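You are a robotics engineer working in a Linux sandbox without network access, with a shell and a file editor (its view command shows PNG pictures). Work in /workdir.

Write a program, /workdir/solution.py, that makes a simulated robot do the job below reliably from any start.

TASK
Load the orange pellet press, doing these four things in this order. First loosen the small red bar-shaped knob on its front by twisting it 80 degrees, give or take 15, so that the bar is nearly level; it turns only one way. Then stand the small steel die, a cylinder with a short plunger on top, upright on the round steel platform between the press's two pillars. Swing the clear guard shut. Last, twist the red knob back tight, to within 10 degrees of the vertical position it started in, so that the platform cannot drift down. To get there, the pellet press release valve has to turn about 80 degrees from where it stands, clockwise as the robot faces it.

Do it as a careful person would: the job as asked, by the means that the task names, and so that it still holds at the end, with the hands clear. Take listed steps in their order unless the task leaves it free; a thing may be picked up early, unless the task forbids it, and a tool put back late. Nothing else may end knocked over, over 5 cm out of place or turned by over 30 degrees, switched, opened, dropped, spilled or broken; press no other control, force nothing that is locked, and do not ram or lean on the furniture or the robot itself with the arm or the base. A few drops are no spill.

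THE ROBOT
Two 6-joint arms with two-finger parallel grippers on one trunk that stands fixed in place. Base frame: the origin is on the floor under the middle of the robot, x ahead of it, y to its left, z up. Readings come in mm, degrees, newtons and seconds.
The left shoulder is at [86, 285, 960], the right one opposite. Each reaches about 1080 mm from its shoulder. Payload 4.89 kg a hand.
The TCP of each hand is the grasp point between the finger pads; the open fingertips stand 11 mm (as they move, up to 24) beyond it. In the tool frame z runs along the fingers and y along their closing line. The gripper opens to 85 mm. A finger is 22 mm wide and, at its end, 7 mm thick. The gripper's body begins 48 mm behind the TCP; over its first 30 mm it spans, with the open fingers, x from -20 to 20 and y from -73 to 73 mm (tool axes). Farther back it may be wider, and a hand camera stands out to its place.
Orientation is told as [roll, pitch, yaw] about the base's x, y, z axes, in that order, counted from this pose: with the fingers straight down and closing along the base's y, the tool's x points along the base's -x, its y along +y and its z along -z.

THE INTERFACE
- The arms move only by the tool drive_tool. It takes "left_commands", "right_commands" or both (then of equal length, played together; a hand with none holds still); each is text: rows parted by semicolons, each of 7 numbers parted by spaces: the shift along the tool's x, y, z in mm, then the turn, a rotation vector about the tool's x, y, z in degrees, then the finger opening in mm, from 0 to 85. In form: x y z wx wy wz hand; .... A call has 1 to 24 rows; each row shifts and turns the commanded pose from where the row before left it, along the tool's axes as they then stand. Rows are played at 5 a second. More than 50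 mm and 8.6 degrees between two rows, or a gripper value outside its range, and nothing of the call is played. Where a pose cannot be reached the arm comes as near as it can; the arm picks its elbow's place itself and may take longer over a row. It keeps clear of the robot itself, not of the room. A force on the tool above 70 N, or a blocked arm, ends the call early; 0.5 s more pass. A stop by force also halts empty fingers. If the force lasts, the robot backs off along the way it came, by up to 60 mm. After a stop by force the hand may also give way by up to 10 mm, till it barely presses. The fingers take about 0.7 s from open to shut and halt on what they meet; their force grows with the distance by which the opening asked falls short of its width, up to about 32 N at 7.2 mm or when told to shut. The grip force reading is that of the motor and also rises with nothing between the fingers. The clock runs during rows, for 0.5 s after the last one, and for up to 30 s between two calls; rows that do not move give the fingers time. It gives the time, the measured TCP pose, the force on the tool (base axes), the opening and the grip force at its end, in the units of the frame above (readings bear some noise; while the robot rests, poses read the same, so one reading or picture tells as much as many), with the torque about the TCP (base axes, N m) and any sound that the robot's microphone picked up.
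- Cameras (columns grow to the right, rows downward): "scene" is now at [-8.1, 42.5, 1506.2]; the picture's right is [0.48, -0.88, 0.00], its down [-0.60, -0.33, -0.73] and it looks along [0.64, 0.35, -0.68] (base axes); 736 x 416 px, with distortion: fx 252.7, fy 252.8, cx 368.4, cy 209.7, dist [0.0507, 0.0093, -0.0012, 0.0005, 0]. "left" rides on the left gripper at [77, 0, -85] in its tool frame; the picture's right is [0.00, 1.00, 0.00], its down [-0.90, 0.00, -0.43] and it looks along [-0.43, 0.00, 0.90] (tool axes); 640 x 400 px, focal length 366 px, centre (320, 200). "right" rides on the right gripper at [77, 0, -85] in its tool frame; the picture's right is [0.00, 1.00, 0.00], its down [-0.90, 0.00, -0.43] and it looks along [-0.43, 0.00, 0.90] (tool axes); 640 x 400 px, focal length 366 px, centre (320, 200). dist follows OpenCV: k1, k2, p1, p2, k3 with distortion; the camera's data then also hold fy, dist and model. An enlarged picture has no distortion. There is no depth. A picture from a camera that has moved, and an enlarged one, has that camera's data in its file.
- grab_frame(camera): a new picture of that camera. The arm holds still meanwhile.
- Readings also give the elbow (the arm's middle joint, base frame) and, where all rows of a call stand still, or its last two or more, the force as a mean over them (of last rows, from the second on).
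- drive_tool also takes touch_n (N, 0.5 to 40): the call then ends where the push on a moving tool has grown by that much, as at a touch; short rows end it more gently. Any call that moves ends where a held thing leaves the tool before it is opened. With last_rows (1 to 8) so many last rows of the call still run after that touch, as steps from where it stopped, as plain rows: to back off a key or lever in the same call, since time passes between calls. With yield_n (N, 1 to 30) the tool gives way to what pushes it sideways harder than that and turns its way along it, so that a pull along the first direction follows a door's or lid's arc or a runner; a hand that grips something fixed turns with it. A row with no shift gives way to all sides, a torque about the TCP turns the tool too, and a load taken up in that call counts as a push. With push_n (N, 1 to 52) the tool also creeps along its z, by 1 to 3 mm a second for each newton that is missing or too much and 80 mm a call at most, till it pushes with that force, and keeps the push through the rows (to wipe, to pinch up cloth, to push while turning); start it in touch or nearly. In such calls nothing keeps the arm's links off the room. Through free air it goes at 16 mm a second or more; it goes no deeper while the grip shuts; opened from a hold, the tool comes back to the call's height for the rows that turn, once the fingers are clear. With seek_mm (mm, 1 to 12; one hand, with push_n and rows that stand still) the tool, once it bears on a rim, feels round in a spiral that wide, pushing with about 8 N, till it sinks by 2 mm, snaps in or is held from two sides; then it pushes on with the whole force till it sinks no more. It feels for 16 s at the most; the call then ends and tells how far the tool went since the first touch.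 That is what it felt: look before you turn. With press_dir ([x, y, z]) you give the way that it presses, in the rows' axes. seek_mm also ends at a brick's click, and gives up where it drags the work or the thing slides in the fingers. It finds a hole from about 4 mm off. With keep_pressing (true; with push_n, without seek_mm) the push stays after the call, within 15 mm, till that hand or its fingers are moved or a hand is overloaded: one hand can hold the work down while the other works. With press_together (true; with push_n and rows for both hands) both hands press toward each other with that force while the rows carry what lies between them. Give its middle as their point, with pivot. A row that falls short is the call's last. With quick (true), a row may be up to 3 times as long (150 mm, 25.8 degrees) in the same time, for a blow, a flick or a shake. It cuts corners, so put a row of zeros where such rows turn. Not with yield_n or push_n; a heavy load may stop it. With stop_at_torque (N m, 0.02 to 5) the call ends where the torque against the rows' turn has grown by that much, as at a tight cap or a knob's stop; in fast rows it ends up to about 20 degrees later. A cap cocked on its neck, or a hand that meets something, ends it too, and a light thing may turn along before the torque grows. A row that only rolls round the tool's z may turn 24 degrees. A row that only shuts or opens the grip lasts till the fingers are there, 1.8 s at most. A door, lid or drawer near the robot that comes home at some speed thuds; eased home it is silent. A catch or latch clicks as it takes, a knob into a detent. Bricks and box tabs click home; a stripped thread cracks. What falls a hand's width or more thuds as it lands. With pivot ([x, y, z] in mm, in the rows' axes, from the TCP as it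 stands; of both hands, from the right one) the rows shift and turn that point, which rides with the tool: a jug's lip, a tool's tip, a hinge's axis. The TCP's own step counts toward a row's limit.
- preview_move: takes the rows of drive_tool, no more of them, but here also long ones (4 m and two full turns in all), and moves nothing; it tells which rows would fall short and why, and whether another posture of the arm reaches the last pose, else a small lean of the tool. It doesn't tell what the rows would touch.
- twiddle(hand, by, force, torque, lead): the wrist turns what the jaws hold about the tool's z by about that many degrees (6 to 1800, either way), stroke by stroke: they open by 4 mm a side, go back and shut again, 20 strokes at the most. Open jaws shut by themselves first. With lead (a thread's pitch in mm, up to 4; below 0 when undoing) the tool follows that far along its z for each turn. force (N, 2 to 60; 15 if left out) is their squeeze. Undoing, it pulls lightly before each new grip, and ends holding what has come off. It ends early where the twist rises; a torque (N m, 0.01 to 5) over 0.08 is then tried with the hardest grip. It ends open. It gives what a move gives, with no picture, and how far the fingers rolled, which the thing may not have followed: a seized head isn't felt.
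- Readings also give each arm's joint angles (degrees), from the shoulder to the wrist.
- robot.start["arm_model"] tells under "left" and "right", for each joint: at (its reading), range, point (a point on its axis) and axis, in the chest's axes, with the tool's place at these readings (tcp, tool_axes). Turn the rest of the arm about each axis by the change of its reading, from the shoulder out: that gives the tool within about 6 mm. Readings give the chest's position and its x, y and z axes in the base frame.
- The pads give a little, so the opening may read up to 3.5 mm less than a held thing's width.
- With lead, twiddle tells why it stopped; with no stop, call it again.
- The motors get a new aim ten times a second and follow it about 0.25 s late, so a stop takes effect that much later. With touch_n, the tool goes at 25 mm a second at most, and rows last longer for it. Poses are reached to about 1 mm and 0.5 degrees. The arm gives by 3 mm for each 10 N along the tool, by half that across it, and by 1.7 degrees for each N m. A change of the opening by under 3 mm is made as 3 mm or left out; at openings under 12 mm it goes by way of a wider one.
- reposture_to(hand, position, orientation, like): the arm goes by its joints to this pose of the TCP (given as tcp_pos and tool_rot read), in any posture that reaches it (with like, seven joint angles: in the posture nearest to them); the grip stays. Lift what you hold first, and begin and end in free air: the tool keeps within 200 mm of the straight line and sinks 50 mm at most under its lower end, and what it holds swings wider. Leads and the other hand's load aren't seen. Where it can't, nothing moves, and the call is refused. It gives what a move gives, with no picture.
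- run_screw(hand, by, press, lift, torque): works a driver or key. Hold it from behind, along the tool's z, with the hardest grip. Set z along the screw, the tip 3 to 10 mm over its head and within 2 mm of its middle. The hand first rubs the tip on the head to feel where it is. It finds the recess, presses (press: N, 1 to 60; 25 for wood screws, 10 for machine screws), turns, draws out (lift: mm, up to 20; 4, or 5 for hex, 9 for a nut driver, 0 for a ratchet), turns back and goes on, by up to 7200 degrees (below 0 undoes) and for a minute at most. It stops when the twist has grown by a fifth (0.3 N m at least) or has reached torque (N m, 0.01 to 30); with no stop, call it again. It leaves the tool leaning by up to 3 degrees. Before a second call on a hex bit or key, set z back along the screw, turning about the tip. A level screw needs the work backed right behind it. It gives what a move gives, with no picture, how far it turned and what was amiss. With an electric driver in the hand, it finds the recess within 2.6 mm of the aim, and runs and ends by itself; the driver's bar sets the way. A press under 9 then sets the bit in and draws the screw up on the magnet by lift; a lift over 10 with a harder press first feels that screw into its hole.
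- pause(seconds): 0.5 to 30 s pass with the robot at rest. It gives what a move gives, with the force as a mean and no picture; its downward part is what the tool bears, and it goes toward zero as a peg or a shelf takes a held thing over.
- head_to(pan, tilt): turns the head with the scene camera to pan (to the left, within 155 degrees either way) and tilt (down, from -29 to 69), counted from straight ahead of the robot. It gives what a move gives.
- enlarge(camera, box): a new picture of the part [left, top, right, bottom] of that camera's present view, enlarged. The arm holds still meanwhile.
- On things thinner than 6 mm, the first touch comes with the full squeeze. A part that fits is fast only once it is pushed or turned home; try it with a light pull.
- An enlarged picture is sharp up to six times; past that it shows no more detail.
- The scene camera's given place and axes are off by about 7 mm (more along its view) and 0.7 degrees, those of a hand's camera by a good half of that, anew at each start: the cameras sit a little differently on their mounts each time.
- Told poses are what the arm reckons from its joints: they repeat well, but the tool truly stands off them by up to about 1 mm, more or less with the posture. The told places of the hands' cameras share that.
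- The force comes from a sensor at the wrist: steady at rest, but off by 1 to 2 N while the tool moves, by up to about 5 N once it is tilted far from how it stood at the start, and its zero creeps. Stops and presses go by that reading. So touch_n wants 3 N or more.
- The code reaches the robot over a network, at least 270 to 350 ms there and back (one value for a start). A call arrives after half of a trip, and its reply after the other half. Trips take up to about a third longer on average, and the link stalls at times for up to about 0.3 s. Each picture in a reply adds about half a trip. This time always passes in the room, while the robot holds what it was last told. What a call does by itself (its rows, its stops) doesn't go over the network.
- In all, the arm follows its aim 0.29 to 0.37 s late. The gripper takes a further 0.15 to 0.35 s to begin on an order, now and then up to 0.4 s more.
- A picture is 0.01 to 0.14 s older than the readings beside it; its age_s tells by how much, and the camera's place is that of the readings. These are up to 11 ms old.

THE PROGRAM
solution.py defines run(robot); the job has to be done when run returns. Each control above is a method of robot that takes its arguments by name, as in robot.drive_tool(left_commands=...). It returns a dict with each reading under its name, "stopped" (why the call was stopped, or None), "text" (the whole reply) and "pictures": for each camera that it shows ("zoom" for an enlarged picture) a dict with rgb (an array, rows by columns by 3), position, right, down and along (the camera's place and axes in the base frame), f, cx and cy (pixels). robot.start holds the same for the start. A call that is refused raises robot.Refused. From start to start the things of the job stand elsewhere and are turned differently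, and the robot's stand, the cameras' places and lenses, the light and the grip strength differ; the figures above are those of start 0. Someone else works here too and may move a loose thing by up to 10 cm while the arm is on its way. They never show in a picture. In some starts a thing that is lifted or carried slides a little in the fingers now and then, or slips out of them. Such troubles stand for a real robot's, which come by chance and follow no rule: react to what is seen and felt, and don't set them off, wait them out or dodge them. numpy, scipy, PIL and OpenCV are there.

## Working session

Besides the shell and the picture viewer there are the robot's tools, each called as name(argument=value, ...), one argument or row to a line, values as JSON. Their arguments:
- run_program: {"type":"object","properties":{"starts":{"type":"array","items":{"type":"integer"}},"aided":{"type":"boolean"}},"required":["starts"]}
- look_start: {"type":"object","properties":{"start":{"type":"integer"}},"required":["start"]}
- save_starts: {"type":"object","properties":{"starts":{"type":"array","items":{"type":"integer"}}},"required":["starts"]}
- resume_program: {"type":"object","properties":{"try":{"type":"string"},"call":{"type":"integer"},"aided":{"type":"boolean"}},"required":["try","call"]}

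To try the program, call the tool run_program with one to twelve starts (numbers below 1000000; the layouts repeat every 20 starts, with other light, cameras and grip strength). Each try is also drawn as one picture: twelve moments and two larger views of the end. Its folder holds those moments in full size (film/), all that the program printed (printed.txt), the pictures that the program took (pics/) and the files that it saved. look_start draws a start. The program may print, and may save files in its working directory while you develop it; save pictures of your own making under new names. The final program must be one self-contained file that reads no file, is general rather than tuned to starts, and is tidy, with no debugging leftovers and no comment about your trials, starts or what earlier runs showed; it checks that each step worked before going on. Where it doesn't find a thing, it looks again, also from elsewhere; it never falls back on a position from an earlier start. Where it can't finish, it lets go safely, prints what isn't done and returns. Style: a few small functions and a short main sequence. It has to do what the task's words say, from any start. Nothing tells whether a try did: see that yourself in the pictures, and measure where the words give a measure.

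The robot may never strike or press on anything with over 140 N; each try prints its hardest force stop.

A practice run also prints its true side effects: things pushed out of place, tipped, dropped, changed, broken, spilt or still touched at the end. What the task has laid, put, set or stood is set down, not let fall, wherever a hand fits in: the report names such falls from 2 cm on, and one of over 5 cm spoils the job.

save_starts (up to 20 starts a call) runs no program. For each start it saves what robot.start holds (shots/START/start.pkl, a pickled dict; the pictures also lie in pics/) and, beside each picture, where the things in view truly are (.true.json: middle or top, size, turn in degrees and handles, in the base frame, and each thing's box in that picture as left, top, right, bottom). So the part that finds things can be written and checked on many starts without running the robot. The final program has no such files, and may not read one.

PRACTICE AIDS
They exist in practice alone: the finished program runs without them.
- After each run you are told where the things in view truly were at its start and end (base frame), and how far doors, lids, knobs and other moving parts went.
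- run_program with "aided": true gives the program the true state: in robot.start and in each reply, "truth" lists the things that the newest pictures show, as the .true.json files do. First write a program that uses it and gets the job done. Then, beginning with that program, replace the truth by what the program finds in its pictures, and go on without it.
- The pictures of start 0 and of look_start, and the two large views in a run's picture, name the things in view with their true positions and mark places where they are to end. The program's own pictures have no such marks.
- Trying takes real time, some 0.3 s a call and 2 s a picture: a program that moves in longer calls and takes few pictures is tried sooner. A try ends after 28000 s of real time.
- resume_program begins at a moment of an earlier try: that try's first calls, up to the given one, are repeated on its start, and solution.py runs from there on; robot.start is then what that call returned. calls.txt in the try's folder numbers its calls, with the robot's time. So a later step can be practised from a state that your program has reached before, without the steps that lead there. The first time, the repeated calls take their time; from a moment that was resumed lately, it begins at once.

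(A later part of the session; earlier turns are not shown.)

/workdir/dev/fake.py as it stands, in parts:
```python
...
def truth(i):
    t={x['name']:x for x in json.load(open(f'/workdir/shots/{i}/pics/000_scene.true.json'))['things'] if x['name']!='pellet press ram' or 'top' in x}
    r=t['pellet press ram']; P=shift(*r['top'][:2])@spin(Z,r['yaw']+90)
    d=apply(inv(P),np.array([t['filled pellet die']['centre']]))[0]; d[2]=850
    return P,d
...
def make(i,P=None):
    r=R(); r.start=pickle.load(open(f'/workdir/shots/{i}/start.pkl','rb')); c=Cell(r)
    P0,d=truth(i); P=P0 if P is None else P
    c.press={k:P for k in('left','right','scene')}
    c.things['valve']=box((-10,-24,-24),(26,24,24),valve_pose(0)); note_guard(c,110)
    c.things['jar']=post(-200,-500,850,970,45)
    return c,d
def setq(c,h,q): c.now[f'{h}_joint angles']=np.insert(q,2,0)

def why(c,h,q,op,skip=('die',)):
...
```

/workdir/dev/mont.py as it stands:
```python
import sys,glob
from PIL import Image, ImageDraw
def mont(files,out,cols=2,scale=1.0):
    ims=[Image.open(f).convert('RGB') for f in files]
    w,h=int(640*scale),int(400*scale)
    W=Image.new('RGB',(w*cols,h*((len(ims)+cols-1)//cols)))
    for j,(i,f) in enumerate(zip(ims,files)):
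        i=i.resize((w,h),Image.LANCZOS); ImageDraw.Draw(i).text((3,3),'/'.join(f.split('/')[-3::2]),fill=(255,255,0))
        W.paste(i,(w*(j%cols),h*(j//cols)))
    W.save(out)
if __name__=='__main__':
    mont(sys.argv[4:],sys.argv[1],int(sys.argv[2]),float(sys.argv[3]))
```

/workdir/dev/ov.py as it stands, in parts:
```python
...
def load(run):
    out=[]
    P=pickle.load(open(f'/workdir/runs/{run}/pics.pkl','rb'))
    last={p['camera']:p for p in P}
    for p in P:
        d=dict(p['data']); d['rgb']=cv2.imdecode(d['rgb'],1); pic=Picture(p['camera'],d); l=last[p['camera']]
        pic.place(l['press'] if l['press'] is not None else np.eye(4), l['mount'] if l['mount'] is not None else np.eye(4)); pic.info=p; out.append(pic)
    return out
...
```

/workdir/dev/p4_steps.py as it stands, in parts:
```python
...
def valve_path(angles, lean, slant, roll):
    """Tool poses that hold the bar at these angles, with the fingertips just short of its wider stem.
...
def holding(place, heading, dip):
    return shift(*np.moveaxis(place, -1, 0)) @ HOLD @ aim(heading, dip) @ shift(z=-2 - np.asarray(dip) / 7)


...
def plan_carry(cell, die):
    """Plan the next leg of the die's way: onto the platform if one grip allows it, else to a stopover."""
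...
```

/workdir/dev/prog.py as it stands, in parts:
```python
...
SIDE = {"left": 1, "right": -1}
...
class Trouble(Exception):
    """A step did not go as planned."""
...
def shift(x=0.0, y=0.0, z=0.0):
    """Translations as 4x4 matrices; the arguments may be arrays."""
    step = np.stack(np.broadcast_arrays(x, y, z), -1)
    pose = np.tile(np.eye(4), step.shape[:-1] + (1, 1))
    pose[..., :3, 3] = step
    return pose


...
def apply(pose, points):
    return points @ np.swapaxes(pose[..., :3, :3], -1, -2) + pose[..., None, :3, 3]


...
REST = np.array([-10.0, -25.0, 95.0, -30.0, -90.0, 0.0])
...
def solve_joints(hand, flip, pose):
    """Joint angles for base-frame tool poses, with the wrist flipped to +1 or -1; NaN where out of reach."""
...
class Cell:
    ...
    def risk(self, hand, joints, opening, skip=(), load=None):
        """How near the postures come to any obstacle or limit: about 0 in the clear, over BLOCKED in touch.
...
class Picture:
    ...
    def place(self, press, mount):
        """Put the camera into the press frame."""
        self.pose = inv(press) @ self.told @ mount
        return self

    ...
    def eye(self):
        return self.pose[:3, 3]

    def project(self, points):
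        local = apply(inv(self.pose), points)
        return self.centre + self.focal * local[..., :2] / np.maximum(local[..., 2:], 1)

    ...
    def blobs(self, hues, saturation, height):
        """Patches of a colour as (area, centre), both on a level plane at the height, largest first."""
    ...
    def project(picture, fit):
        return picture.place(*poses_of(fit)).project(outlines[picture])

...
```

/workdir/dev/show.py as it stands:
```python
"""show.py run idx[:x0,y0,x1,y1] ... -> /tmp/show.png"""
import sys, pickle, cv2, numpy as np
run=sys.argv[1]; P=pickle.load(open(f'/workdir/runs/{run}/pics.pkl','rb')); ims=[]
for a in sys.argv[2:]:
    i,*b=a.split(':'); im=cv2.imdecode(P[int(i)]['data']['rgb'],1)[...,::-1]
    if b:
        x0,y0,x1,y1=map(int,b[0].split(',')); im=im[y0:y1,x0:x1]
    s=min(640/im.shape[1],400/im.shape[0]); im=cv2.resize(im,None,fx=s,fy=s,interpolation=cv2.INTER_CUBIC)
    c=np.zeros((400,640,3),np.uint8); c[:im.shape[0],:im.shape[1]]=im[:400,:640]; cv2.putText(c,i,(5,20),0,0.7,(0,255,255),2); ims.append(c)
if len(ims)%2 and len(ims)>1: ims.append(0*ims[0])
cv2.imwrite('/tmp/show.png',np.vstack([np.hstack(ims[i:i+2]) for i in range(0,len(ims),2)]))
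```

View /workdir/runs/012_start2/film.png

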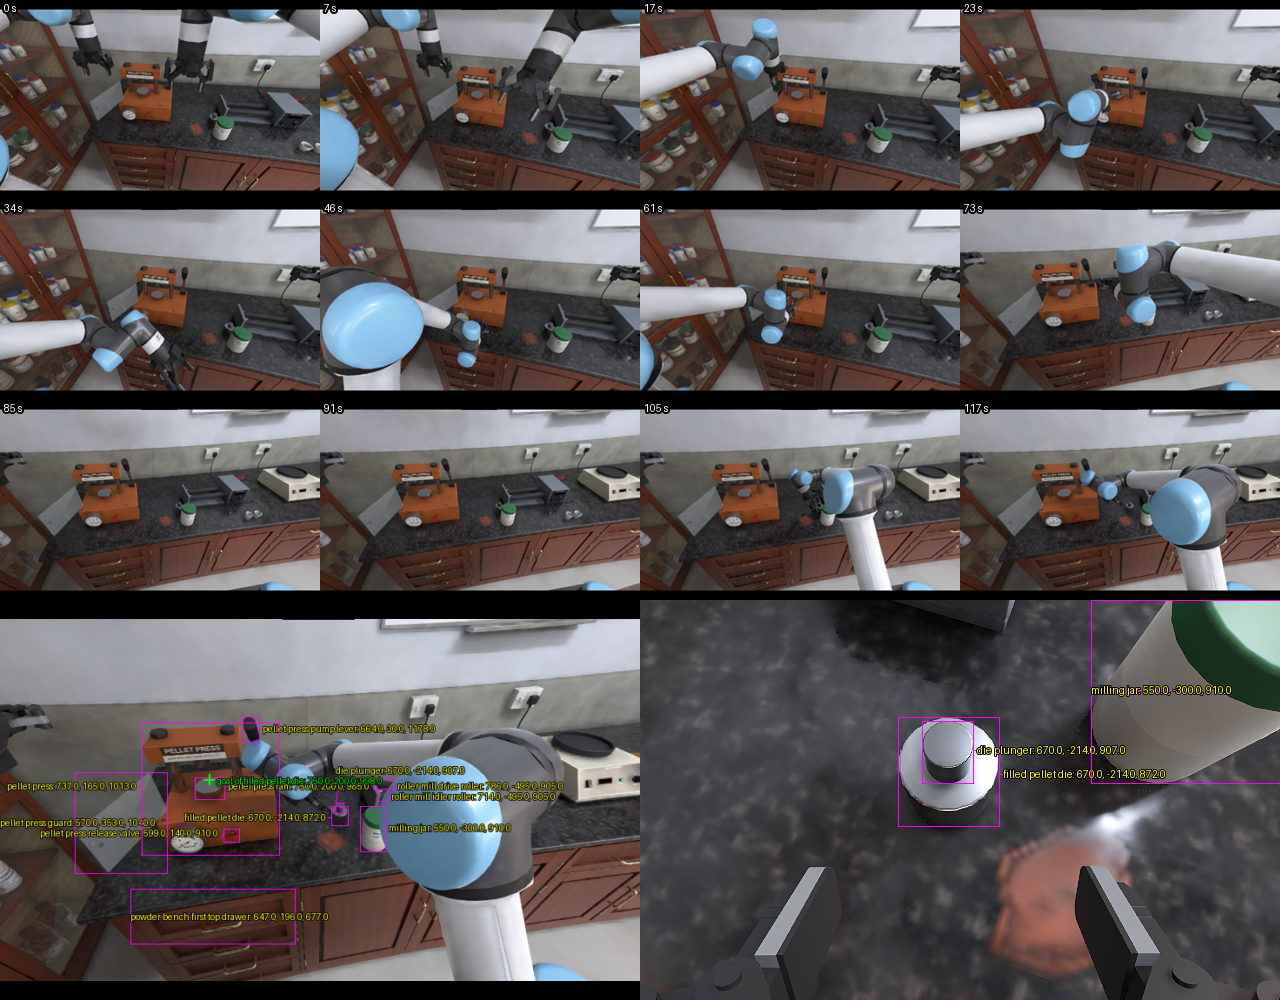

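```bash
cd /workdir/dev; export OMP_NUM_THREADS=1; head -n 4 ../runs/012_start1/log.txt | cut -c1-200; cat > t5.py <<'E'
from fake import *
c,d=make(1)
for h in SIDE: setq(c,h,REST)
P=c.press['left']
for lean in range(30,85,5):
  for slant in (0,5,10,15):
    arcs=valve_path(np.linspace(0,80,9),lean,slant,0); path=np.concatenate([arcs[:1]@shift(z=[-70,-35]),arcs,arcs[-1:]@shift(z=[-35,-70])])
    for flip in (-1,1):
        q=solve_joints('left',flip,P@path); r=c.risk('left',q,30,['valve'])
        if (r<100).sum()>=8:
            k=r.argmax(); print(lean,slant,flip,np.minimum(r,999).astype(int), q[k], why(c,'left',q[k],30,['valve']) if np.isfinite(q[k]).all() else '')
E
python t5.py
```

```text
0.0 pic#0 scene {'valve': 0.0, 'guard': 110.0}
2.4 pic#1 scene {'valve': 0.0}
4.3 pic#2 scene {'valve': 0.0}
  > fit_press (False, 'scene', False, False) cpu 1.9 score last 0.15 top 0.19
40 0 -1 [999 999   2   1   0   0   0   0   0   1   2   1 110] [nan nan nan nan nan nan] 
40 5 -1 [999 999   2   1   0   0   0   0   0   0   1   0   1] [nan nan nan nan nan nan] 
40 10 -1 [999 999   2   1   1   0   0   0   1   1   1 102   0] [nan nan nan nan nan nan] 
45 0 -1 [999 104   0   0   0   0   0   0   0   1   2 108 999] [nan nan nan nan nan nan] 
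45 5 -1 [999 104   0   0   0   0   0   0   0   0   1   1 107] [nan nan nan nan nan nan] 
45 10 -1 [999 104   0   0   0   0   0   0   0   0   0   0   0] [nan nan nan nan nan nan] 
45 15 -1 [999 104   0   0   0   0   0   0   0   0   1   0   0] [nan nan nan nan nan nan] 
50 0 -1 [  2   0   0   0   0   0   0   0   0   1 107 112 999] [  -8.3   24.9  127.4   -1.9 -171.5  -19.6] selffore/:-22 bench/lo27:16 body/fo2:48
50 5 -1 [  2   0   0   0   0   0   0   0   0   1   2 106 104] [ -17.6    9.6  137.3   25.1 -159.6  -56.2] selffore/:-3 bench/lo27:18 body/lo14:44
50 10 -1 [  2   0   0   0   0   0   0   0   0   0   1   0 103] [ -12.     6.4  137.2   11.9 -158.6  -49.1] selffore/:-1 bench/lo27:35 body/lo14:70
50 15 -1 [2 0 0 0 0 0 0 0 0 0 0 0 0] [-114.8  -35.5  141.7  -57.6  -52.9  -64.3] selfup/:4 gauge/lo14:63 body/lo13:66
55 0 -1 [  0   0   0   0   0   0   0   0   1   2 113 999 999] [ -14.9   24.4  125.8    2.7 -170.3  -27.2] selffore/:-8 bench/lo27:12 body/fo2:17
55 5 -1 [  0   0   0   0   0   0   0   0   0   1 106 107 999] [  -8.7   24.7  126.   -11.6 -168.6  -15.5] selffore/:-20 bench/lo27:26 body/fo2:45
55 10 -1 [  0   0   0   0   0   0   0   0   0   0   1 103   1] [ -18.1    9.8  134.6   14.  -157.9  -51.9] selffore/:-0 bench/lo25:27 body/lo14:42
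55 15 -1 [0 0 0 0 0 0 0 0 0 0 0 0 1] [ -13.     6.   134.6    1.8 -156.   -46. ] selffore/:3 bench/lo25:47 body/lo14:67
60 0 -1 [  0   0   0   0   1   1   0   0 102 107 999 999 999] [ -21.    24.9  124.1    5.1 -169.3  -31.6] body/lo8:-3 selffore/:0 bench/lo27:8
60 0 1 [  0   0   0   0   0   0   0   0 103 109 999 999 999] [-21.   41.4 147.6 225.2 169.3 148.4] selffore/:-22 lever/fo0:-16 bench/fo2:-5
60 5 -1 [  0   0   0   0   0   1   0   0   1   2 109 999 999] [ -15.1   25.1  124.1   -7.4 -167.9  -22.3] selffore/:-9 body/fo2:11 bench/lo27:20
60 5 1 [  0   0   0   0   0   0   0   0   1   3 134 999 999] [-15.1  32.2 152.  207.7 167.9 157.7] selffore/:-8 bench/lo27:20 body/lo8:35
60 10 -1 [  0   0   0   0   0   1   0   0   0   1 103 103 116] [  -9.3   23.7  124.9  -18.5 -165.6  -14.6] selffore/:-14 bench/lo25:36 body/fo2:45
60 10 1 [  0   0   0   0   1   1   1   1   1   2 126 114 111] [-23.7  41.  151.7 243.2 157.6 126. ] lever/fo0:-18 selffore/:-16 bench/fo2:1
60 15 -1 [0 0 0 0 0 1 0 0 0 0 1 1 1] [ -18.7   10.   132.1    4.5 -155.9  -48.8] selffore/:3 bench/lo25:36 body/lo14:40
60 15 1 [  0   0   0   0   1   1   1   1   1   1 109 105 106] [-26.2  38.3 154.9 245.7 150.3 119.9] selffore/:-4 lever/fo0:1 body/lo14:17
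65 5 1 [  0   0   0   0   0   0   0   1 107 112 999 999 999] [-21.2  35.1 149.3 211.5 167.5 153. ] selffore/:-9 body/lo8:-5 bench/lo27:13
65 10 1 [  0   0   0   0   0   0   0   0 102 103 116 111 999] [  -9.1   11.1  149.9  152.4  166.  -173.8] selffore/:-5 bench/lo25:35 body/lo14:56
65 15 -1 [  0   0   0   0   1 115   1   0   1   1   2   1 108] [ -48.9   -3.1  124.7  -27.9 -110.6  -24. ] lever/lo0:-13 body/lo14:17 bench/lo15:52
65 15 1 [  0   0   0   0   0   0   0   0   1   1 107 106 108] [-10.1  12.5 154.  176.  162.6 164.6] selffore/:-4 selfup/:36 bench/lo25:45
70 10 1 [  0   0   0   0   0   0   0   1 112 116 113 999   1] [ -15.2   16.1  148.6  160.   166.4 -179. ] selffore/:-7 body/lo8:24 bench/lo25:26
70 15 1 [  0   0   0   0   0   0   0   1 107 107 108 108 999] [  -9.8    7.6  148.7  147.7  163.2 -178. ] selffore/:-3 bench/lo25:44 body/lo14:53
75 10 1 [  0   0   1   1   1   1   1 999 999 999 999   2 102] [-31.3  -1.9 146.7 157.1 138.5 172. ] body/lo8:8 selffore/:31 bench/lo15:48
75 15 1 [  0   0   1   1   1   0   1   1 115 119 115 999   1] [-15.6  12.8 147.5 153.8 164.  178.3] selffore/:-5 body/lo8:23 bench/lo25:32
80 15 1 [  0   0   1   1   1   1   1   1 999 999 999   2   1] [-27.3   3.2 144.7 151.9 146.7 173.2] body/lo8:-15 selffore/:18 bench/lo13:46
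```

```bash
cd /workdir/dev; export OMP_NUM_THREADS=1; cat > t6.py <<'E'
from fake import *
c,d=make(0); d=np.array([64.5,-278.5,850])
for h in SIDE: setq(c,h,REST)
cw=prog.carry_way
def f(cell,hand,flip,dip,s,e):
    print(hand,flip,dip,s,e); st=np.linspace(s,e,9); q=solve_joints(hand,flip,c.press[hand]@holding(st[:,:3],st[:,3],dip)); print(q[[0,4,8]], why(c,hand,q[0],56))
    raise Trouble()
prog.carry_way=f
try: plan_carry(c,d)
except Trouble: pass
E
python t6.py
```

```text
right 1 50 [  64.5 -278.5  875.    72. ] [ -88  -45 1004   16]
[[   6.9   68.1   29.7  117.3   54.3  121.2]
 [  19.6   54.6   50.8  142.8   74.6  160.9]
 [  34.9   56.1   38.6  133.1  102.  -165.3]] bench/lo15:42 body/lo14:56 mill/fo2:60
right 1 50 [  64.5 -278.5  875.    72. ] [ -88 -100 1004    0]
[[   6.9   68.1   29.7  117.3   54.3  121.2]
 [  19.3   52.1   55.9  146.8   79.3  167. ]
 [  34.6   52.7   44.1  131.5  111.4 -152.2]] bench/lo15:42 body/lo14:56 mill/fo2:60
right 1 50 [  64.5 -278.5  875.    72. ] [ -88   10 1004   24]
[[   6.9   68.1   29.7  117.3   54.3  121.2]
 [  20.7   57.4   45.2  139.4   72.9  158.4]
 [  36.5   64.2   23.1  126.6   98.  -170.3]] bench/lo15:42 body/lo14:56 mill/fo2:60
right 1 45 [  64.5 -278.5  875.    80. ] [ -88 -100 1004   16]
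[[   5.4   71.6   23.7  110.2   47.   111.3]
 [  16.4   52.3   58.2  150.9   68.3  156.5]
 [  32.    48.5   56.2  148.5  101.2 -168.6]] bench/lo15:42 mill/fo2:52 body/lo14:59
right 1 45 [  64.5 -278.5  875.    80. ] [ -88  -45 1004   16]
[[   5.4   71.6   23.7  110.2   47.   111.3]
 [  18.4   54.4   54.3  149.7   69.5  158.1]
 [  35.3   54.9   44.   142.3  103.5 -166.1]] bench/lo15:42 mill/fo2:52 body/lo14:59
right 1 60 [  64.5 -278.5  875.    56. ] [ -88  -45 1004   16]
[[  10.2   66.3   30.   118.3   69.   138.4]
 [  21.8   57.6   39.3  126.2   82.9  167.6]
 [  34.2   62.4   20.5  111.6   99.  -164.1]] bench/lo15:44 body/lo14:50 lever/lo8:57
right 1 60 [  64.5 -278.5  875.    56. ] [ -88 -100 1004   -8]
[[  10.2   66.3   30.   118.3   69.   138.4]
 [  21.8   55.    44.5  129.5   88.9  178.1]
 [  34.2   59.7   24.5  107.3  109.6 -141.9]] bench/lo15:44 body/lo14:50 lever/lo8:57
right 1 45 [  64.5 -278.5  875.    80. ] [ -88   10 1004   24]
[[   5.4   71.6   23.7  110.2   47.   111.3]
 [  19.5   57.1   48.9  146.1   67.6  155.7]
 [  36.7   61.5   31.4  137.3   99.  -170.9]] bench/lo15:42 mill/fo2:52 body/lo14:59
```

```bash
cd /workdir/dev; export OMP_NUM_THREADS=1; head -n 22 ../runs/012_start1/log.txt | cut -c1-200; python show.py 012_start1 0 1 2 3 4 5; python - <<'E'
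import pickle
s=pickle.load(open('/workdir/shots/0/start.pkl','rb'))
print([j['range'] for j in s['arm_model']['left']['joints']] if 'joints' in s['arm_model']['left'] else s['arm_model']['left'])
E
```

```text
0.0 pic#0 scene {'valve': 0.0, 'guard': 110.0}
2.4 pic#1 scene {'valve': 0.0}
4.3 pic#2 scene {'valve': 0.0}
  > fit_press (False, 'scene', False, False) cpu 1.9 score last 0.15 top 0.19
8.5 pic#3 scene {'valve': 0.0, 'guard': 110.0}
  > fit_press (True, 'scene', [384.48, 819.95, 45.82], array([0.2, 4.1, 8.9])) cpu 1.8 score last 0.67 top 0.67
  ! choose TROUBLE no hand has room to get there
  > choose (np.float64(0.58), 'right', -1, 53, array([ 57. ,  38.1,  66.2,  -1. , -62.1,  -7.3])) cpu 0.0
  > route (37, 0.09) cpu 0.0
13.1 l rep [-23.9 -24.9  87.3  29.6  30.  -20.2] err 0.5 
15.4 l rep [-16.8 -25.   91.4  -0.1 -30.5 -10.1] err 0.5 
17.7 l rep [-10.  -24.9  94.9 -30.1 -90.   -0.1] err 0.1 
  > route (34, 0.06) cpu 0.0
19.9 r rep [46.1 18.2 69.1 52.1 39.4 24.7] err 0.1 
22.0 r rep [ 51.6  28.1  67.9  26.3 -11.3   9.2] err 0.7 
24.1 r rep [ 57.   38.1  66.1  -1.3 -62.   -7.3] err 0.3 
24.1 pic#4 right {'valve': 0.0, 'die': (array([ -81.4, -478.6,  850. ]), 0), 'guard': 110.0}
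  > read_angle 0 cpu 0.1 score last -0.12 top 0.37
  ! choose TROUBLE no hand has room to get there
  > choose (np.float64(0.23), 'right', -1, 53, array([ 57. ,  38.1,  66.2,  -1. , -62.1,  -7.3])) cpu 0.0
24.1 pic#5 right {'valve': 0.0, 'die': (array([ -81.4, -478.6,  850. ]), 0), 'guard': 110.0}
  > read_angle 1 cpu 0.1 score last -0.10 top 0.37
{'at': [-11.07, -17.28, 0.0, 93.08, 75.77, 89.99, -10.99], 'range': [[-170.0, 170.0], [-95.0, 112.0], [0.0, 0.0], [2.0, 164.0], [-66.0, 273.0], [-170.0, 170.0], [-175.0, 175.0]], 'point': [[60.0, 420.0, 0.0], [86.5, 284.6, 0.0], [86.5, 284.6, 0.0], [-62.5, 388.9, 405.8], [310.4, 461.8, 502.0], [334.8, 337.2, 502.0], [432.9, 356.4, 402.0]], 'axis': [[0.0, 0.0, -1.0], [-0.192, 0.9814, 0.0], [0.0, 0.0, 0.0], [-0.192, 0.9814, 0.0], [0.192, -0.9814, 0.0], [0.9814, 0.192, -0.0004], [0.0003, 0.0003, 1.0]], 'slides': [False, False, False, False, False, False, False], 'tcp': [432.8, 356.3, 259.9], 'tool_axes': [[-1.0, -0.0014, 0.0003], [-0.0014, 1.0, -0.0003], [-0.0003, -0.0003, -1.0]]}
```

View /tmp/show.png

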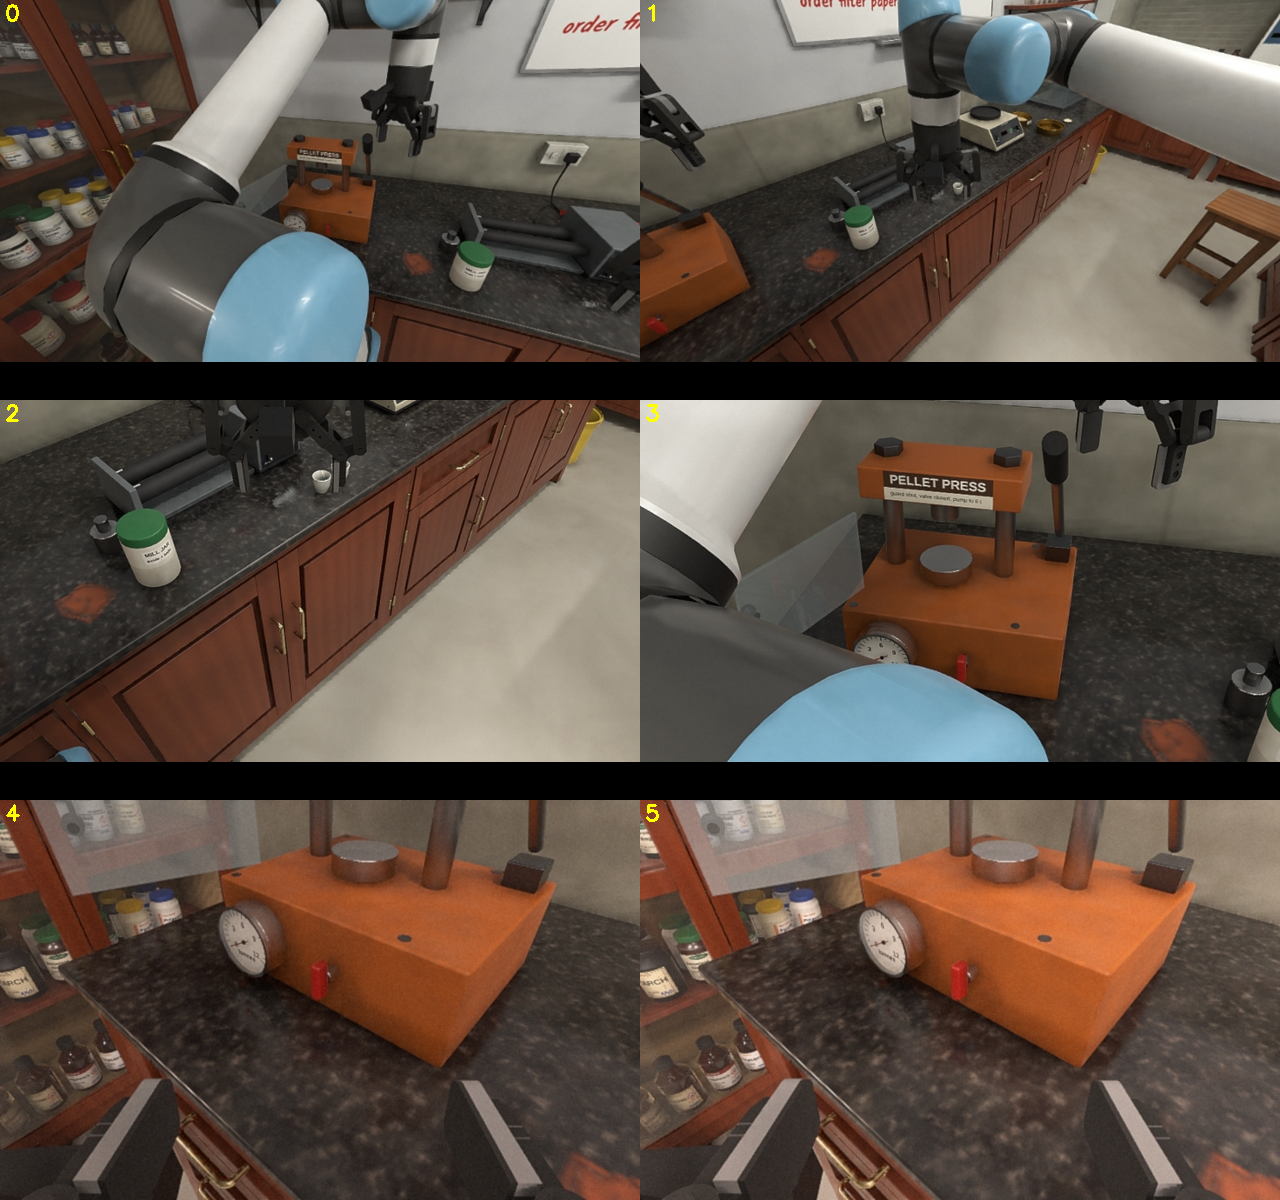

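save_starts(
  starts=[100,101,102,103,104,105,106,107,108,109,110,111,112,113,114,115,116,117,118,119],
)

```text
shots/100: start.pkl, pics/000_scene.true.json, pics/000_right.true.json, pics/000_left.true.json
shots/101: start.pkl, pics/000_scene.true.json, pics/000_right.true.json, pics/000_left.true.json
shots/102: start.pkl, pics/000_scene.true.json, pics/000_right.true.json, pics/000_left.true.json
shots/103: start.pkl, pics/000_scene.true.json, pics/000_right.true.json, pics/000_left.true.json
shots/104: start.pkl, pics/000_scene.true.json, pics/000_right.true.json, pics/000_left.true.json
shots/105: start.pkl, pics/000_scene.true.json, pics/000_right.true.json, pics/000_left.true.json
shots/106: start.pkl, pics/000_scene.true.json, pics/000_right.true.json, pics/000_left.true.json
shots/107: start.pkl, pics/000_scene.true.json, pics/000_right.true.json, pics/000_left.true.json
shots/108: start.pkl, pics/000_scene.true.json, pics/000_right.true.json, pics/000_left.true.json
shots/109: start.pkl, pics/000_scene.true.json, pics/000_right.true.json, pics/000_left.true.json
shots/110: start.pkl, pics/000_scene.true.json, pics/000_right.true.json, pics/000_left.true.json
shots/111: start.pkl, pics/000_scene.true.json, pics/000_right.true.json, pics/000_left.true.json
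shots/112: start.pkl, pics/000_scene.true.json, pics/000_right.true.json, pics/000_left.true.json
shots/113: start.pkl, pics/000_scene.true.json, pics/000_right.true.json, pics/000_left.true.json
shots/114: start.pkl, pics/000_scene.true.json, pics/000_right.true.json, pics/000_left.true.json
shots/115: start.pkl, pics/000_scene.true.json, pics/000_right.true.json, pics/000_left.true.json
shots/116: start.pkl, pics/000_scene.true.json, pics/000_right.true.json, pics/000_left.true.json
shots/117: start.pkl, pics/000_scene.true.json, pics/000_right.true.json, pics/000_left.true.json
shots/118: start.pkl, pics/000_scene.true.json, pics/000_right.true.json, pics/000_left.true.json
shots/119: start.pkl, pics/000_scene.true.json, pics/000_right.true.json, pics/000_left.true.json
```

save_starts(
  starts=[121,141,161,181,201,122,142,162,125,145,165,129,149,169,132,152,126,146,133,153],
)

```text
shots/121: start.pkl, pics/000_scene.true.json, pics/000_right.true.json, pics/000_left.true.json
shots/141: start.pkl, pics/000_scene.true.json, pics/000_right.true.json, pics/000_left.true.json
shots/161: start.pkl, pics/000_scene.true.json, pics/000_right.true.json, pics/000_left.true.json
shots/181: start.pkl, pics/000_scene.true.json, pics/000_right.true.json, pics/000_left.true.json
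shots/201: start.pkl, pics/000_scene.true.json, pics/000_right.true.json, pics/000_left.true.json
shots/122: start.pkl, pics/000_scene.true.json, pics/000_right.true.json, pics/000_left.true.json
shots/142: start.pkl, pics/000_scene.true.json, pics/000_right.true.json, pics/000_left.true.json
shots/162: start.pkl, pics/000_scene.true.json, pics/000_right.true.json, pics/000_left.true.json
shots/125: start.pkl, pics/000_scene.true.json, pics/000_right.true.json, pics/000_left.true.json
shots/145: start.pkl, pics/000_scene.true.json, pics/000_right.true.json, pics/000_left.true.json
shots/165: start.pkl, pics/000_scene.true.json, pics/000_right.true.json, pics/000_left.true.json
shots/129: start.pkl, pics/000_scene.true.json, pics/000_right.true.json, pics/000_left.true.json
shots/149: start.pkl, pics/000_scene.true.json, pics/000_right.true.json, pics/000_left.true.json
shots/169: start.pkl, pics/000_scene.true.json, pics/000_right.true.json, pics/000_left.true.json
shots/132: start.pkl, pics/000_scene.true.json, pics/000_right.true.json, pics/000_left.true.json
shots/152: start.pkl, pics/000_scene.true.json, pics/000_right.true.json, pics/000_left.true.json
shots/126: start.pkl, pics/000_scene.true.json, pics/000_right.true.json, pics/000_left.true.json
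shots/146: start.pkl, pics/000_scene.true.json, pics/000_right.true.json, pics/000_left.true.json
shots/133: start.pkl, pics/000_scene.true.json, pics/000_right.true.json, pics/000_left.true.json
shots/153: start.pkl, pics/000_scene.true.json, pics/000_right.true.json, pics/000_left.true.json
```

```bash
cd /workdir/dev; export OMP_NUM_THREADS=1; cat > t7.py <<'E'
from fake import *
import os
for i in sorted(map(int,os.listdir('/workdir/shots'))):
    s=pickle.load(open(f'/workdir/shots/{i}/start.pkl','rb')); P,d=truth(i)
    pic=Picture('scene',s['pictures']['scene']).place(P,np.eye(4))
    hsv=cv2.cvtColor(cv2.GaussianBlur(pic.rgb,(0,0),1),cv2.COLOR_RGB2HSV)
    pts=np.array([[-80,-120,970],[-130,-150,930],[-90,-40,970],[-200,-500,970],[-345,-400,650.]]); px=np.round(pic.project(pts)).astype(int)
    vals=[hsv[y,x].tolist() if 0<=y<416 and 0<=x<736 else None for x,y in px]
    pic.place(np.eye(4),np.eye(4)); b=pic.blobs((8,22),130,960)[:3]
    print(i,P[:2,3],d[:2],vals,[(int(a/1000),apply(inv(P),p[None])[0,:2].astype(int).tolist()) for a,p in b])
E
python t7.py | tr -d ' ' | cut -c1-190
```

```text
0[900.250.][66.-276.][[10,161,109],[11,191,111],[11,170,132],[69,119,94],[7,140,84]][(75,[-241,668]),(65,[-52,-63]),(54,[772,7151])]
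1[389.813.][-72.8-471.6][[11,172,92],[12,205,97],[11,183,114],[65,118,97],[9,147,85]][(205955,[574612,519223]),(112339,[508971,749865]),(33701,[492179,819500])]
2[750.200.][-96.-478.][[10,168,196],[11,189,178],[11,184,200],[70,106,152],[6,110,128]][(56,[-105,-51]),(34,[-276,621]),(28,[321,86])]
3[900.300.][-62.-436.][[10,182,181],[10,185,143],[10,182,181],[68,111,140],[7,138,116]][(58,[-83,-65]),(28,[467,128]),(19,[15,1007])]
4[950.200.][39.-452.][[11,178,145],[12,195,124],[11,182,147],[66,119,124],[8,145,102]][(200,[-223,756]),(195,[-550,-450]),(148,[17034,22305])]
5[950.200.][101.-272.][[11,180,133],[11,198,112],[11,192,137],[65,105,104],[8,154,96]][(118,[-284,621]),(76,[-585,-203]),(58,[-112,-56])]
6[1000.250.][-52.-341.][[11,182,140],[11,191,104],[11,190,137],[67,121,112],[8,151,96]][(171,[-481,646]),(140,[-592,-356]),(60,[-102,-57])]
7[900.200.][20.-261.][[11,180,132],[11,196,113],[11,191,131],[66,98,91],None][(173074,[458560,635801]),(92505,[470495,611650]),(44760,[542542,431119])]
8[950.200.][-109.-375.][[11,182,158],[11,197,127],[11,190,150],[67,112,121],[7,145,107]][(80,[-321,609]),(58,[-100,-59]),(28,[472,86])]
9[1050.200.][-112.-336.][[11,186,152],[11,196,120],[12,195,149],[60,91,84],[9,159,109]][(3243721,[594918,675174]),(38846,[629011,452583]),(502,[66610,71152])]
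10[900.200.][63.-433.][[11,184,154],[11,192,122],[11,186,148],[68,118,117],[8,138,100]][(76855,[495833,716206]),(103,[15114,22901]),(61,[-85,-60])]
11[900.200.][25.-341.][[11,187,166],[11,197,132],[11,190,161],[65,116,128],[9,142,104]][(143,[-527,-437]),(92,[-367,498]),(56,[-92,-50])]
12[750.300.][-70.-406.][[12,178,142],[12,185,117],[12,182,137],[71,130,118],[8,105,80]][(132,[-242,621]),(56,[-78,-79]),(26,[366,107])]
13[900.150.][56.-277.][[11,184,144],[11,196,117],[12,194,142],[66,115,111],[9,144,94]][(215,[-428,781]),(116,[-536,-281]),(63,[-99,-59])]
14[900.250.][-124.-385.][[11,180,122],[12,197,97],[11,190,114],[69,120,96],[7,136,77]][(761572,[690068,391470]),(344947,[684337,285655]),(273269,[686453,325153])]
15[900.300.][-61.-437.][[11,184,133],[12,191,104],[11,183,134],[0,0,31],None][(254903,[733469,61637]),(132762,[764632,2331]),(106209,[465139,679212])]
16[900.250.][-38.-267.][[12,173,121],[12,187,105],[12,183,121],[71,126,105],[8,129,81]][(131,[-471,552]),(48,[-515,-143]),(44,[-127,-61])]
17[900.250.][67.-280.][[11,184,140],[11,199,123],[11,191,131],[67,117,100],[7,149,89]][(181194,[512889,714165]),(139778,[507556,704023]),(93185,[482455,715276])]
18[950.200.][30.-445.][[12,164,123],[12,182,116],[11,166,135],[71,131,123],[8,123,93]][(290990,[654912,850985]),(160044,[678552,531662]),(521,[20337,27481])]
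19[900.300.][-105.-327.][[11,182,158],[11,192,130],[11,191,160],[68,102,108],None][(64,[-316,601]),(63,[-99,-71]),(29,[423,120])]
100[900.250.][66.-276.][[11,183,160],[11,190,133],[11,186,156],[69,116,119],[8,135,102]][(55,[-89,-70]),(41,[-286,605]),(27,[451,86])]
101[389.813.][-72.8-471.6][[114,15,84],[114,16,80],[113,15,66],[71,122,123],[7,125,106]][(27,[32,1062]),(11,[-378,473]),(6,[-263,1012])]
102[750.200.][-96.-478.][[11,175,156],[12,188,121],[11,180,152],[71,123,122],[7,100,92]][(119,[-193,669]),(59,[-70,-77]),(30,[410,64])]
103[900.300.][-62.-436.][[11,180,167],[12,193,147],[11,186,169],[68,121,133],[8,144,108]][(133,[-232,653]),(88,[-530,-421]),(58,[-97,-76])]
104[950.200.][39.-452.][[11,182,139],[12,190,110],[11,182,137],[69,117,113],[8,139,92]][(147,[-310,632]),(103,[-546,-354]),(59,[-84,-54])]
105[950.200.][101.-272.][[11,182,172],[11,196,152],[11,187,164],[67,114,132],[7,148,117]][(3470280,[272961,967863]),(275880,[501608,594872]),(193600,[698776,152866])]
106[1000.250.][-52.-341.][[11,169,207],[11,182,165],[11,175,201],[69,112,175],[7,140,142]][(53,[-101,-49]),(51,[-245,698]),(26,[512,136])]
107[900.200.][20.-261.][[11,169,172],[12,184,136],[11,179,172],[72,118,141],[6,117,107]][(55,[-98,-56]),(25,[431,86]),(21,[-31,940])]
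108[950.200.][-109.-375.][[10,174,116],[11,188,95],[11,175,111],[73,126,91],[7,132,77]][(51,[-96,-46]),(26,[488,100]),(13,[-26,965])]
109[1050.200.][-112.-336.][[11,191,116],[11,202,86],[11,190,113],[45,43,24],[8,157,86]][(220712,[691434,11797]),(159826,[651758,292739]),(106551,[652074,322731])]
110[900.200.][63.-433.][[10,176,146],[11,196,125],[10,181,149],[65,80,112],None][(63,[-68,-51]),(33,[-241,685]),(29,[470,95])]
111[900.200.][25.-341.][[11,172,135],[12,192,113],[12,185,135],[70,108,109],[8,132,93]][(786863,[582172,825880]),(422872,[636894,522735]),(294404,[665108,168580])]
112[750.300.][-70.-406.][[11,182,175],[11,190,141],[11,180,169],[70,126,130],[8,121,103]][(104,[-242,681]),(59,[-78,-56]),(34,[422,141])]
113[900.150.][56.-277.][[11,182,129],[11,195,107],[10,186,126],[67,111,101],[8,145,81]][(123,[-295,666]),(64,[-83,-29]),(44,[-545,-61])]
114[900.250.][-124.-385.][[11,177,124],[11,196,117],[11,185,121],[70,105,104],[6,134,84]][(56,[-114,-57]),(49,[-37,984]),(29,[417,118])]
115[900.300.][-61.-437.][[10,175,153],[11,184,122],[10,179,151],[71,120,119],[6,133,98]][(59,[-95,-47]),(31,[480,179]),(20,[15,1191])]
116[900.250.][-38.-267.][[11,178,153],[11,188,126],[11,187,149],[45,46,33],[8,133,98]][(75,[-279,543]),(57,[-101,-80]),(27,[432,68])]
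117[900.250.][67.-280.][[11,176,145],[11,187,124],[11,181,144],[72,121,120],[7,128,98]][(76,[-273,662]),(53,[-104,-73]),(25,[433,94])]
118[950.200.][30.-445.][[11,181,120],[12,193,95],[11,179,117],[69,124,97],[9,142,88]][(434306,[587476,761321]),(140510,[653699,256156]),(102189,[645822,304843])]
119[900.300.][-105.-327.][[11,174,166],[12,184,132],[11,176,164],[50,41,37],[7,130,102]][(65,[-341,630]),(57,[-90,-61]),(28,[477,142])]
121[389.813.][-72.8-471.6][[11,187,134],[11,204,100],[11,199,124],[65,111,99],[8,146,94]][(358741,[491775,789721]),(52180,[568590,503047]),(29351,[497181,760653])]
122[750.200.][-96.-478.][[12,185,164],[11,191,132],[11,183,164],[68,117,133],[8,112,100]][(124,[-201,700]),(67,[-61,-66]),(37,[446,91])]
125[950.200.][101.-272.][[11,178,146],[11,189,120],[11,184,144],[70,122,121],[8,136,105]][(88,[-271,642]),(58,[-94,-63]),(29,[507,91])]
126[1000.250.][-52.-341.][[11,181,149],[11,191,120],[11,185,142],[68,90,65],[7,144,99]][(527282,[584456,739501]),(359696,[658584,313805]),(265684,[651910,358363])]
129[1050.200.][-112.-336.][[11,174,155],[12,191,120],[12,184,150],[60,4,71],[8,150,114]][(3573592,[722915,244713]),(197347,[747077,571936]),(176012,[711307,63467])]
132[750.300.][-70.-406.][[10,180,157],[11,200,131],[11,196,152],[66,109,112],[8,143,98]][(58,[-114,-53]),(31,[330,140]),(29,[-349,534])]
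133[900.150.][56.-277.][[12,185,170],[12,189,132],[12,185,164],[68,121,135],[8,126,103]][(171,[-444,667]),(117,[-513,-400]),(58,[-90,-60])]
141[389.813.][-72.8-471.6][[60,5,51],[90,6,168],[102,43,60],[69,124,117],[8,133,92]][(754361,[467071,774005]),(235737,[482586,746150]),(8541,[253363,388278])]
142[750.200.][-96.-478.][[11,179,174],[11,189,132],[11,178,172],[69,119,135],[8,102,100]][(64,[-64,-51]),(59,[-202,750]),(37,[458,101])]
145[950.200.][101.-272.][[11,172,181],[12,184,150],[11,179,174],[73,80,143],[7,125,116]][(38149,[632898,225059]),(38149,[643957,196224]),(58,[-348,554])]
146[1000.250.][-52.-341.][[10,187,139],[11,197,110],[11,195,132],[18,31,41],[7,156,95]][(2076468,[526801,633507]),(429951,[699400,14984]),(317577,[738093,-97743])]
149[1050.200.][-112.-336.][[12,171,112],[12,179,87],[12,174,110],[73,133,96],[8,134,82]][(115,[-478,678]),(103,[1911,7584]),(54,[-109,-66])]
152[750.300.][-70.-406.][[11,180,171],[11,189,144],[10,174,161],[70,117,135],None][(62,[-63,-72]),(30,[403,116]),(16,[-159,775])]
153[900.150.][56.-277.][[11,183,139],[11,200,107],[11,193,136],[67,103,74],[7,138,83]][(41399,[672422,227305]),(41399,[550962,705426]),(41399,[551982,679154])]
161[389.813.][-72.8-471.6][[10,179,154],[3,25,122],[10,191,131],[68,111,113],None][(43,[-23,-57]),(29,[-74,962]),(29,[382,97])]
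162[750.200.][-96.-478.][[11,188,172],[11,191,140],[11,189,170],[69,116,125],[8,115,100]][(63,[-73,-60]),(38,[-35,1012]),(31,[391,79])]
165[950.200.][101.-272.][[11,180,106],[12,195,85],[11,189,104],[60,17,30],[8,143,75]][(506199,[564444,720748]),(348012,[582470,691861]),(300555,[700279,5711])]
169[1050.200.][-112.-336.][[11,183,155],[11,193,116],[11,188,140],[60,41,44],[7,149,111]][(55,[-415,552]),(54,[-128,-82]),(25,[485,52])]
181[389.813.][-72.8-471.6][[10,180,126],[11,195,98],[11,194,113],[67,77,86],[8,147,85]][(85773,[463830,750766]),(57182,[570073,490365]),(139,[25092,41511])]
201[389.813.][-72.8-471.6][[11,189,146],[12,197,110],[11,191,136],[66,116,114],[7,141,96]][(68,[246,1455]),(65,[-500,-498]),(59,[-65,-54])]
```

```bash
cd /workdir/dev; python mont.py /tmp/show.png 3 0.58 ../shots/{101,141,161}/pics/000_scene.png ../shots/{101,141,161}/pics/000_left.png; python - <<'E'
import pickle,os,numpy as np
np.set_printoptions(precision=0,suppress=True,linewidth=200)
L=[];R=[]
for i in sorted(map(int,os.listdir('/workdir/shots'))):
    s=pickle.load(open(f'/workdir/shots/{i}/start.pkl','rb'))
    L.append(s['left_tcp_pos']+s['left_tool_rot']);R.append(s['right_tcp_pos']+s['right_tool_rot'])
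    if i%20==1: print(i,s['left_tcp_pos'],s['left_joint angles'],s['right_tcp_pos'],s['head pan, tilt'])
for A in (L,R): print(np.min(A,0),np.max(A,0))
E
```

```text
1 [350.1, 438.0, 1307.6] [-31.0, -24.7, 0.0, 83.4, 58.8, 90.0, -31.0] [386.5, 37.1, 1214.5] [60.2, 30.6]
101 [161.8, 675.3, 1304.5] [-97.5, -27.0, 0.0, 85.1, 58.1, 89.9, -97.5] [381.7, 67.0, 1189.7] [54.0, 43.5]
121 [369.8, 422.0, 1315.8] [-26.0, -21.5, 0.0, 80.4, 58.8, 90.0, -26.0] [387.7, 14.0, 1189.6] [59.4, 32.7]
141 [141.2, 786.6, 1277.4] [-98.5, -15.3, 0.0, 82.9, 67.7, 90.0, -98.4] [384.9, 48.1, 1189.4] [61.6, 32.6]
161 [409.0, 463.7, 1246.5] [-29.4, -19.9, 0.0, 90.7, 70.8, 90.2, -29.6] [387.9, 4.3, 1189.7] [65.6, 26.7]
181 [377.8, 414.3, 1307.3] [-24.0, -21.2, 0.0, 81.7, 60.6, 90.0, -23.9] [387.8, 5.0, 1251.0] [66.7, 37.6]
201 [347.9, 439.1, 1303.8] [-31.4, -25.2, 0.0, 84.3, 59.2, 90.1, -31.5] [380.4, 74.3, 1237.5] [56.1, 39.7]
[ 141.  181. 1210.   -0.   -0.   -0.] [ 554.  787. 1319.    0.    0.    0.]
[ 368. -136. 1189.   -0.   -0.   -0.] [ 470.   74. 1297.    0.    0.    0.]
```

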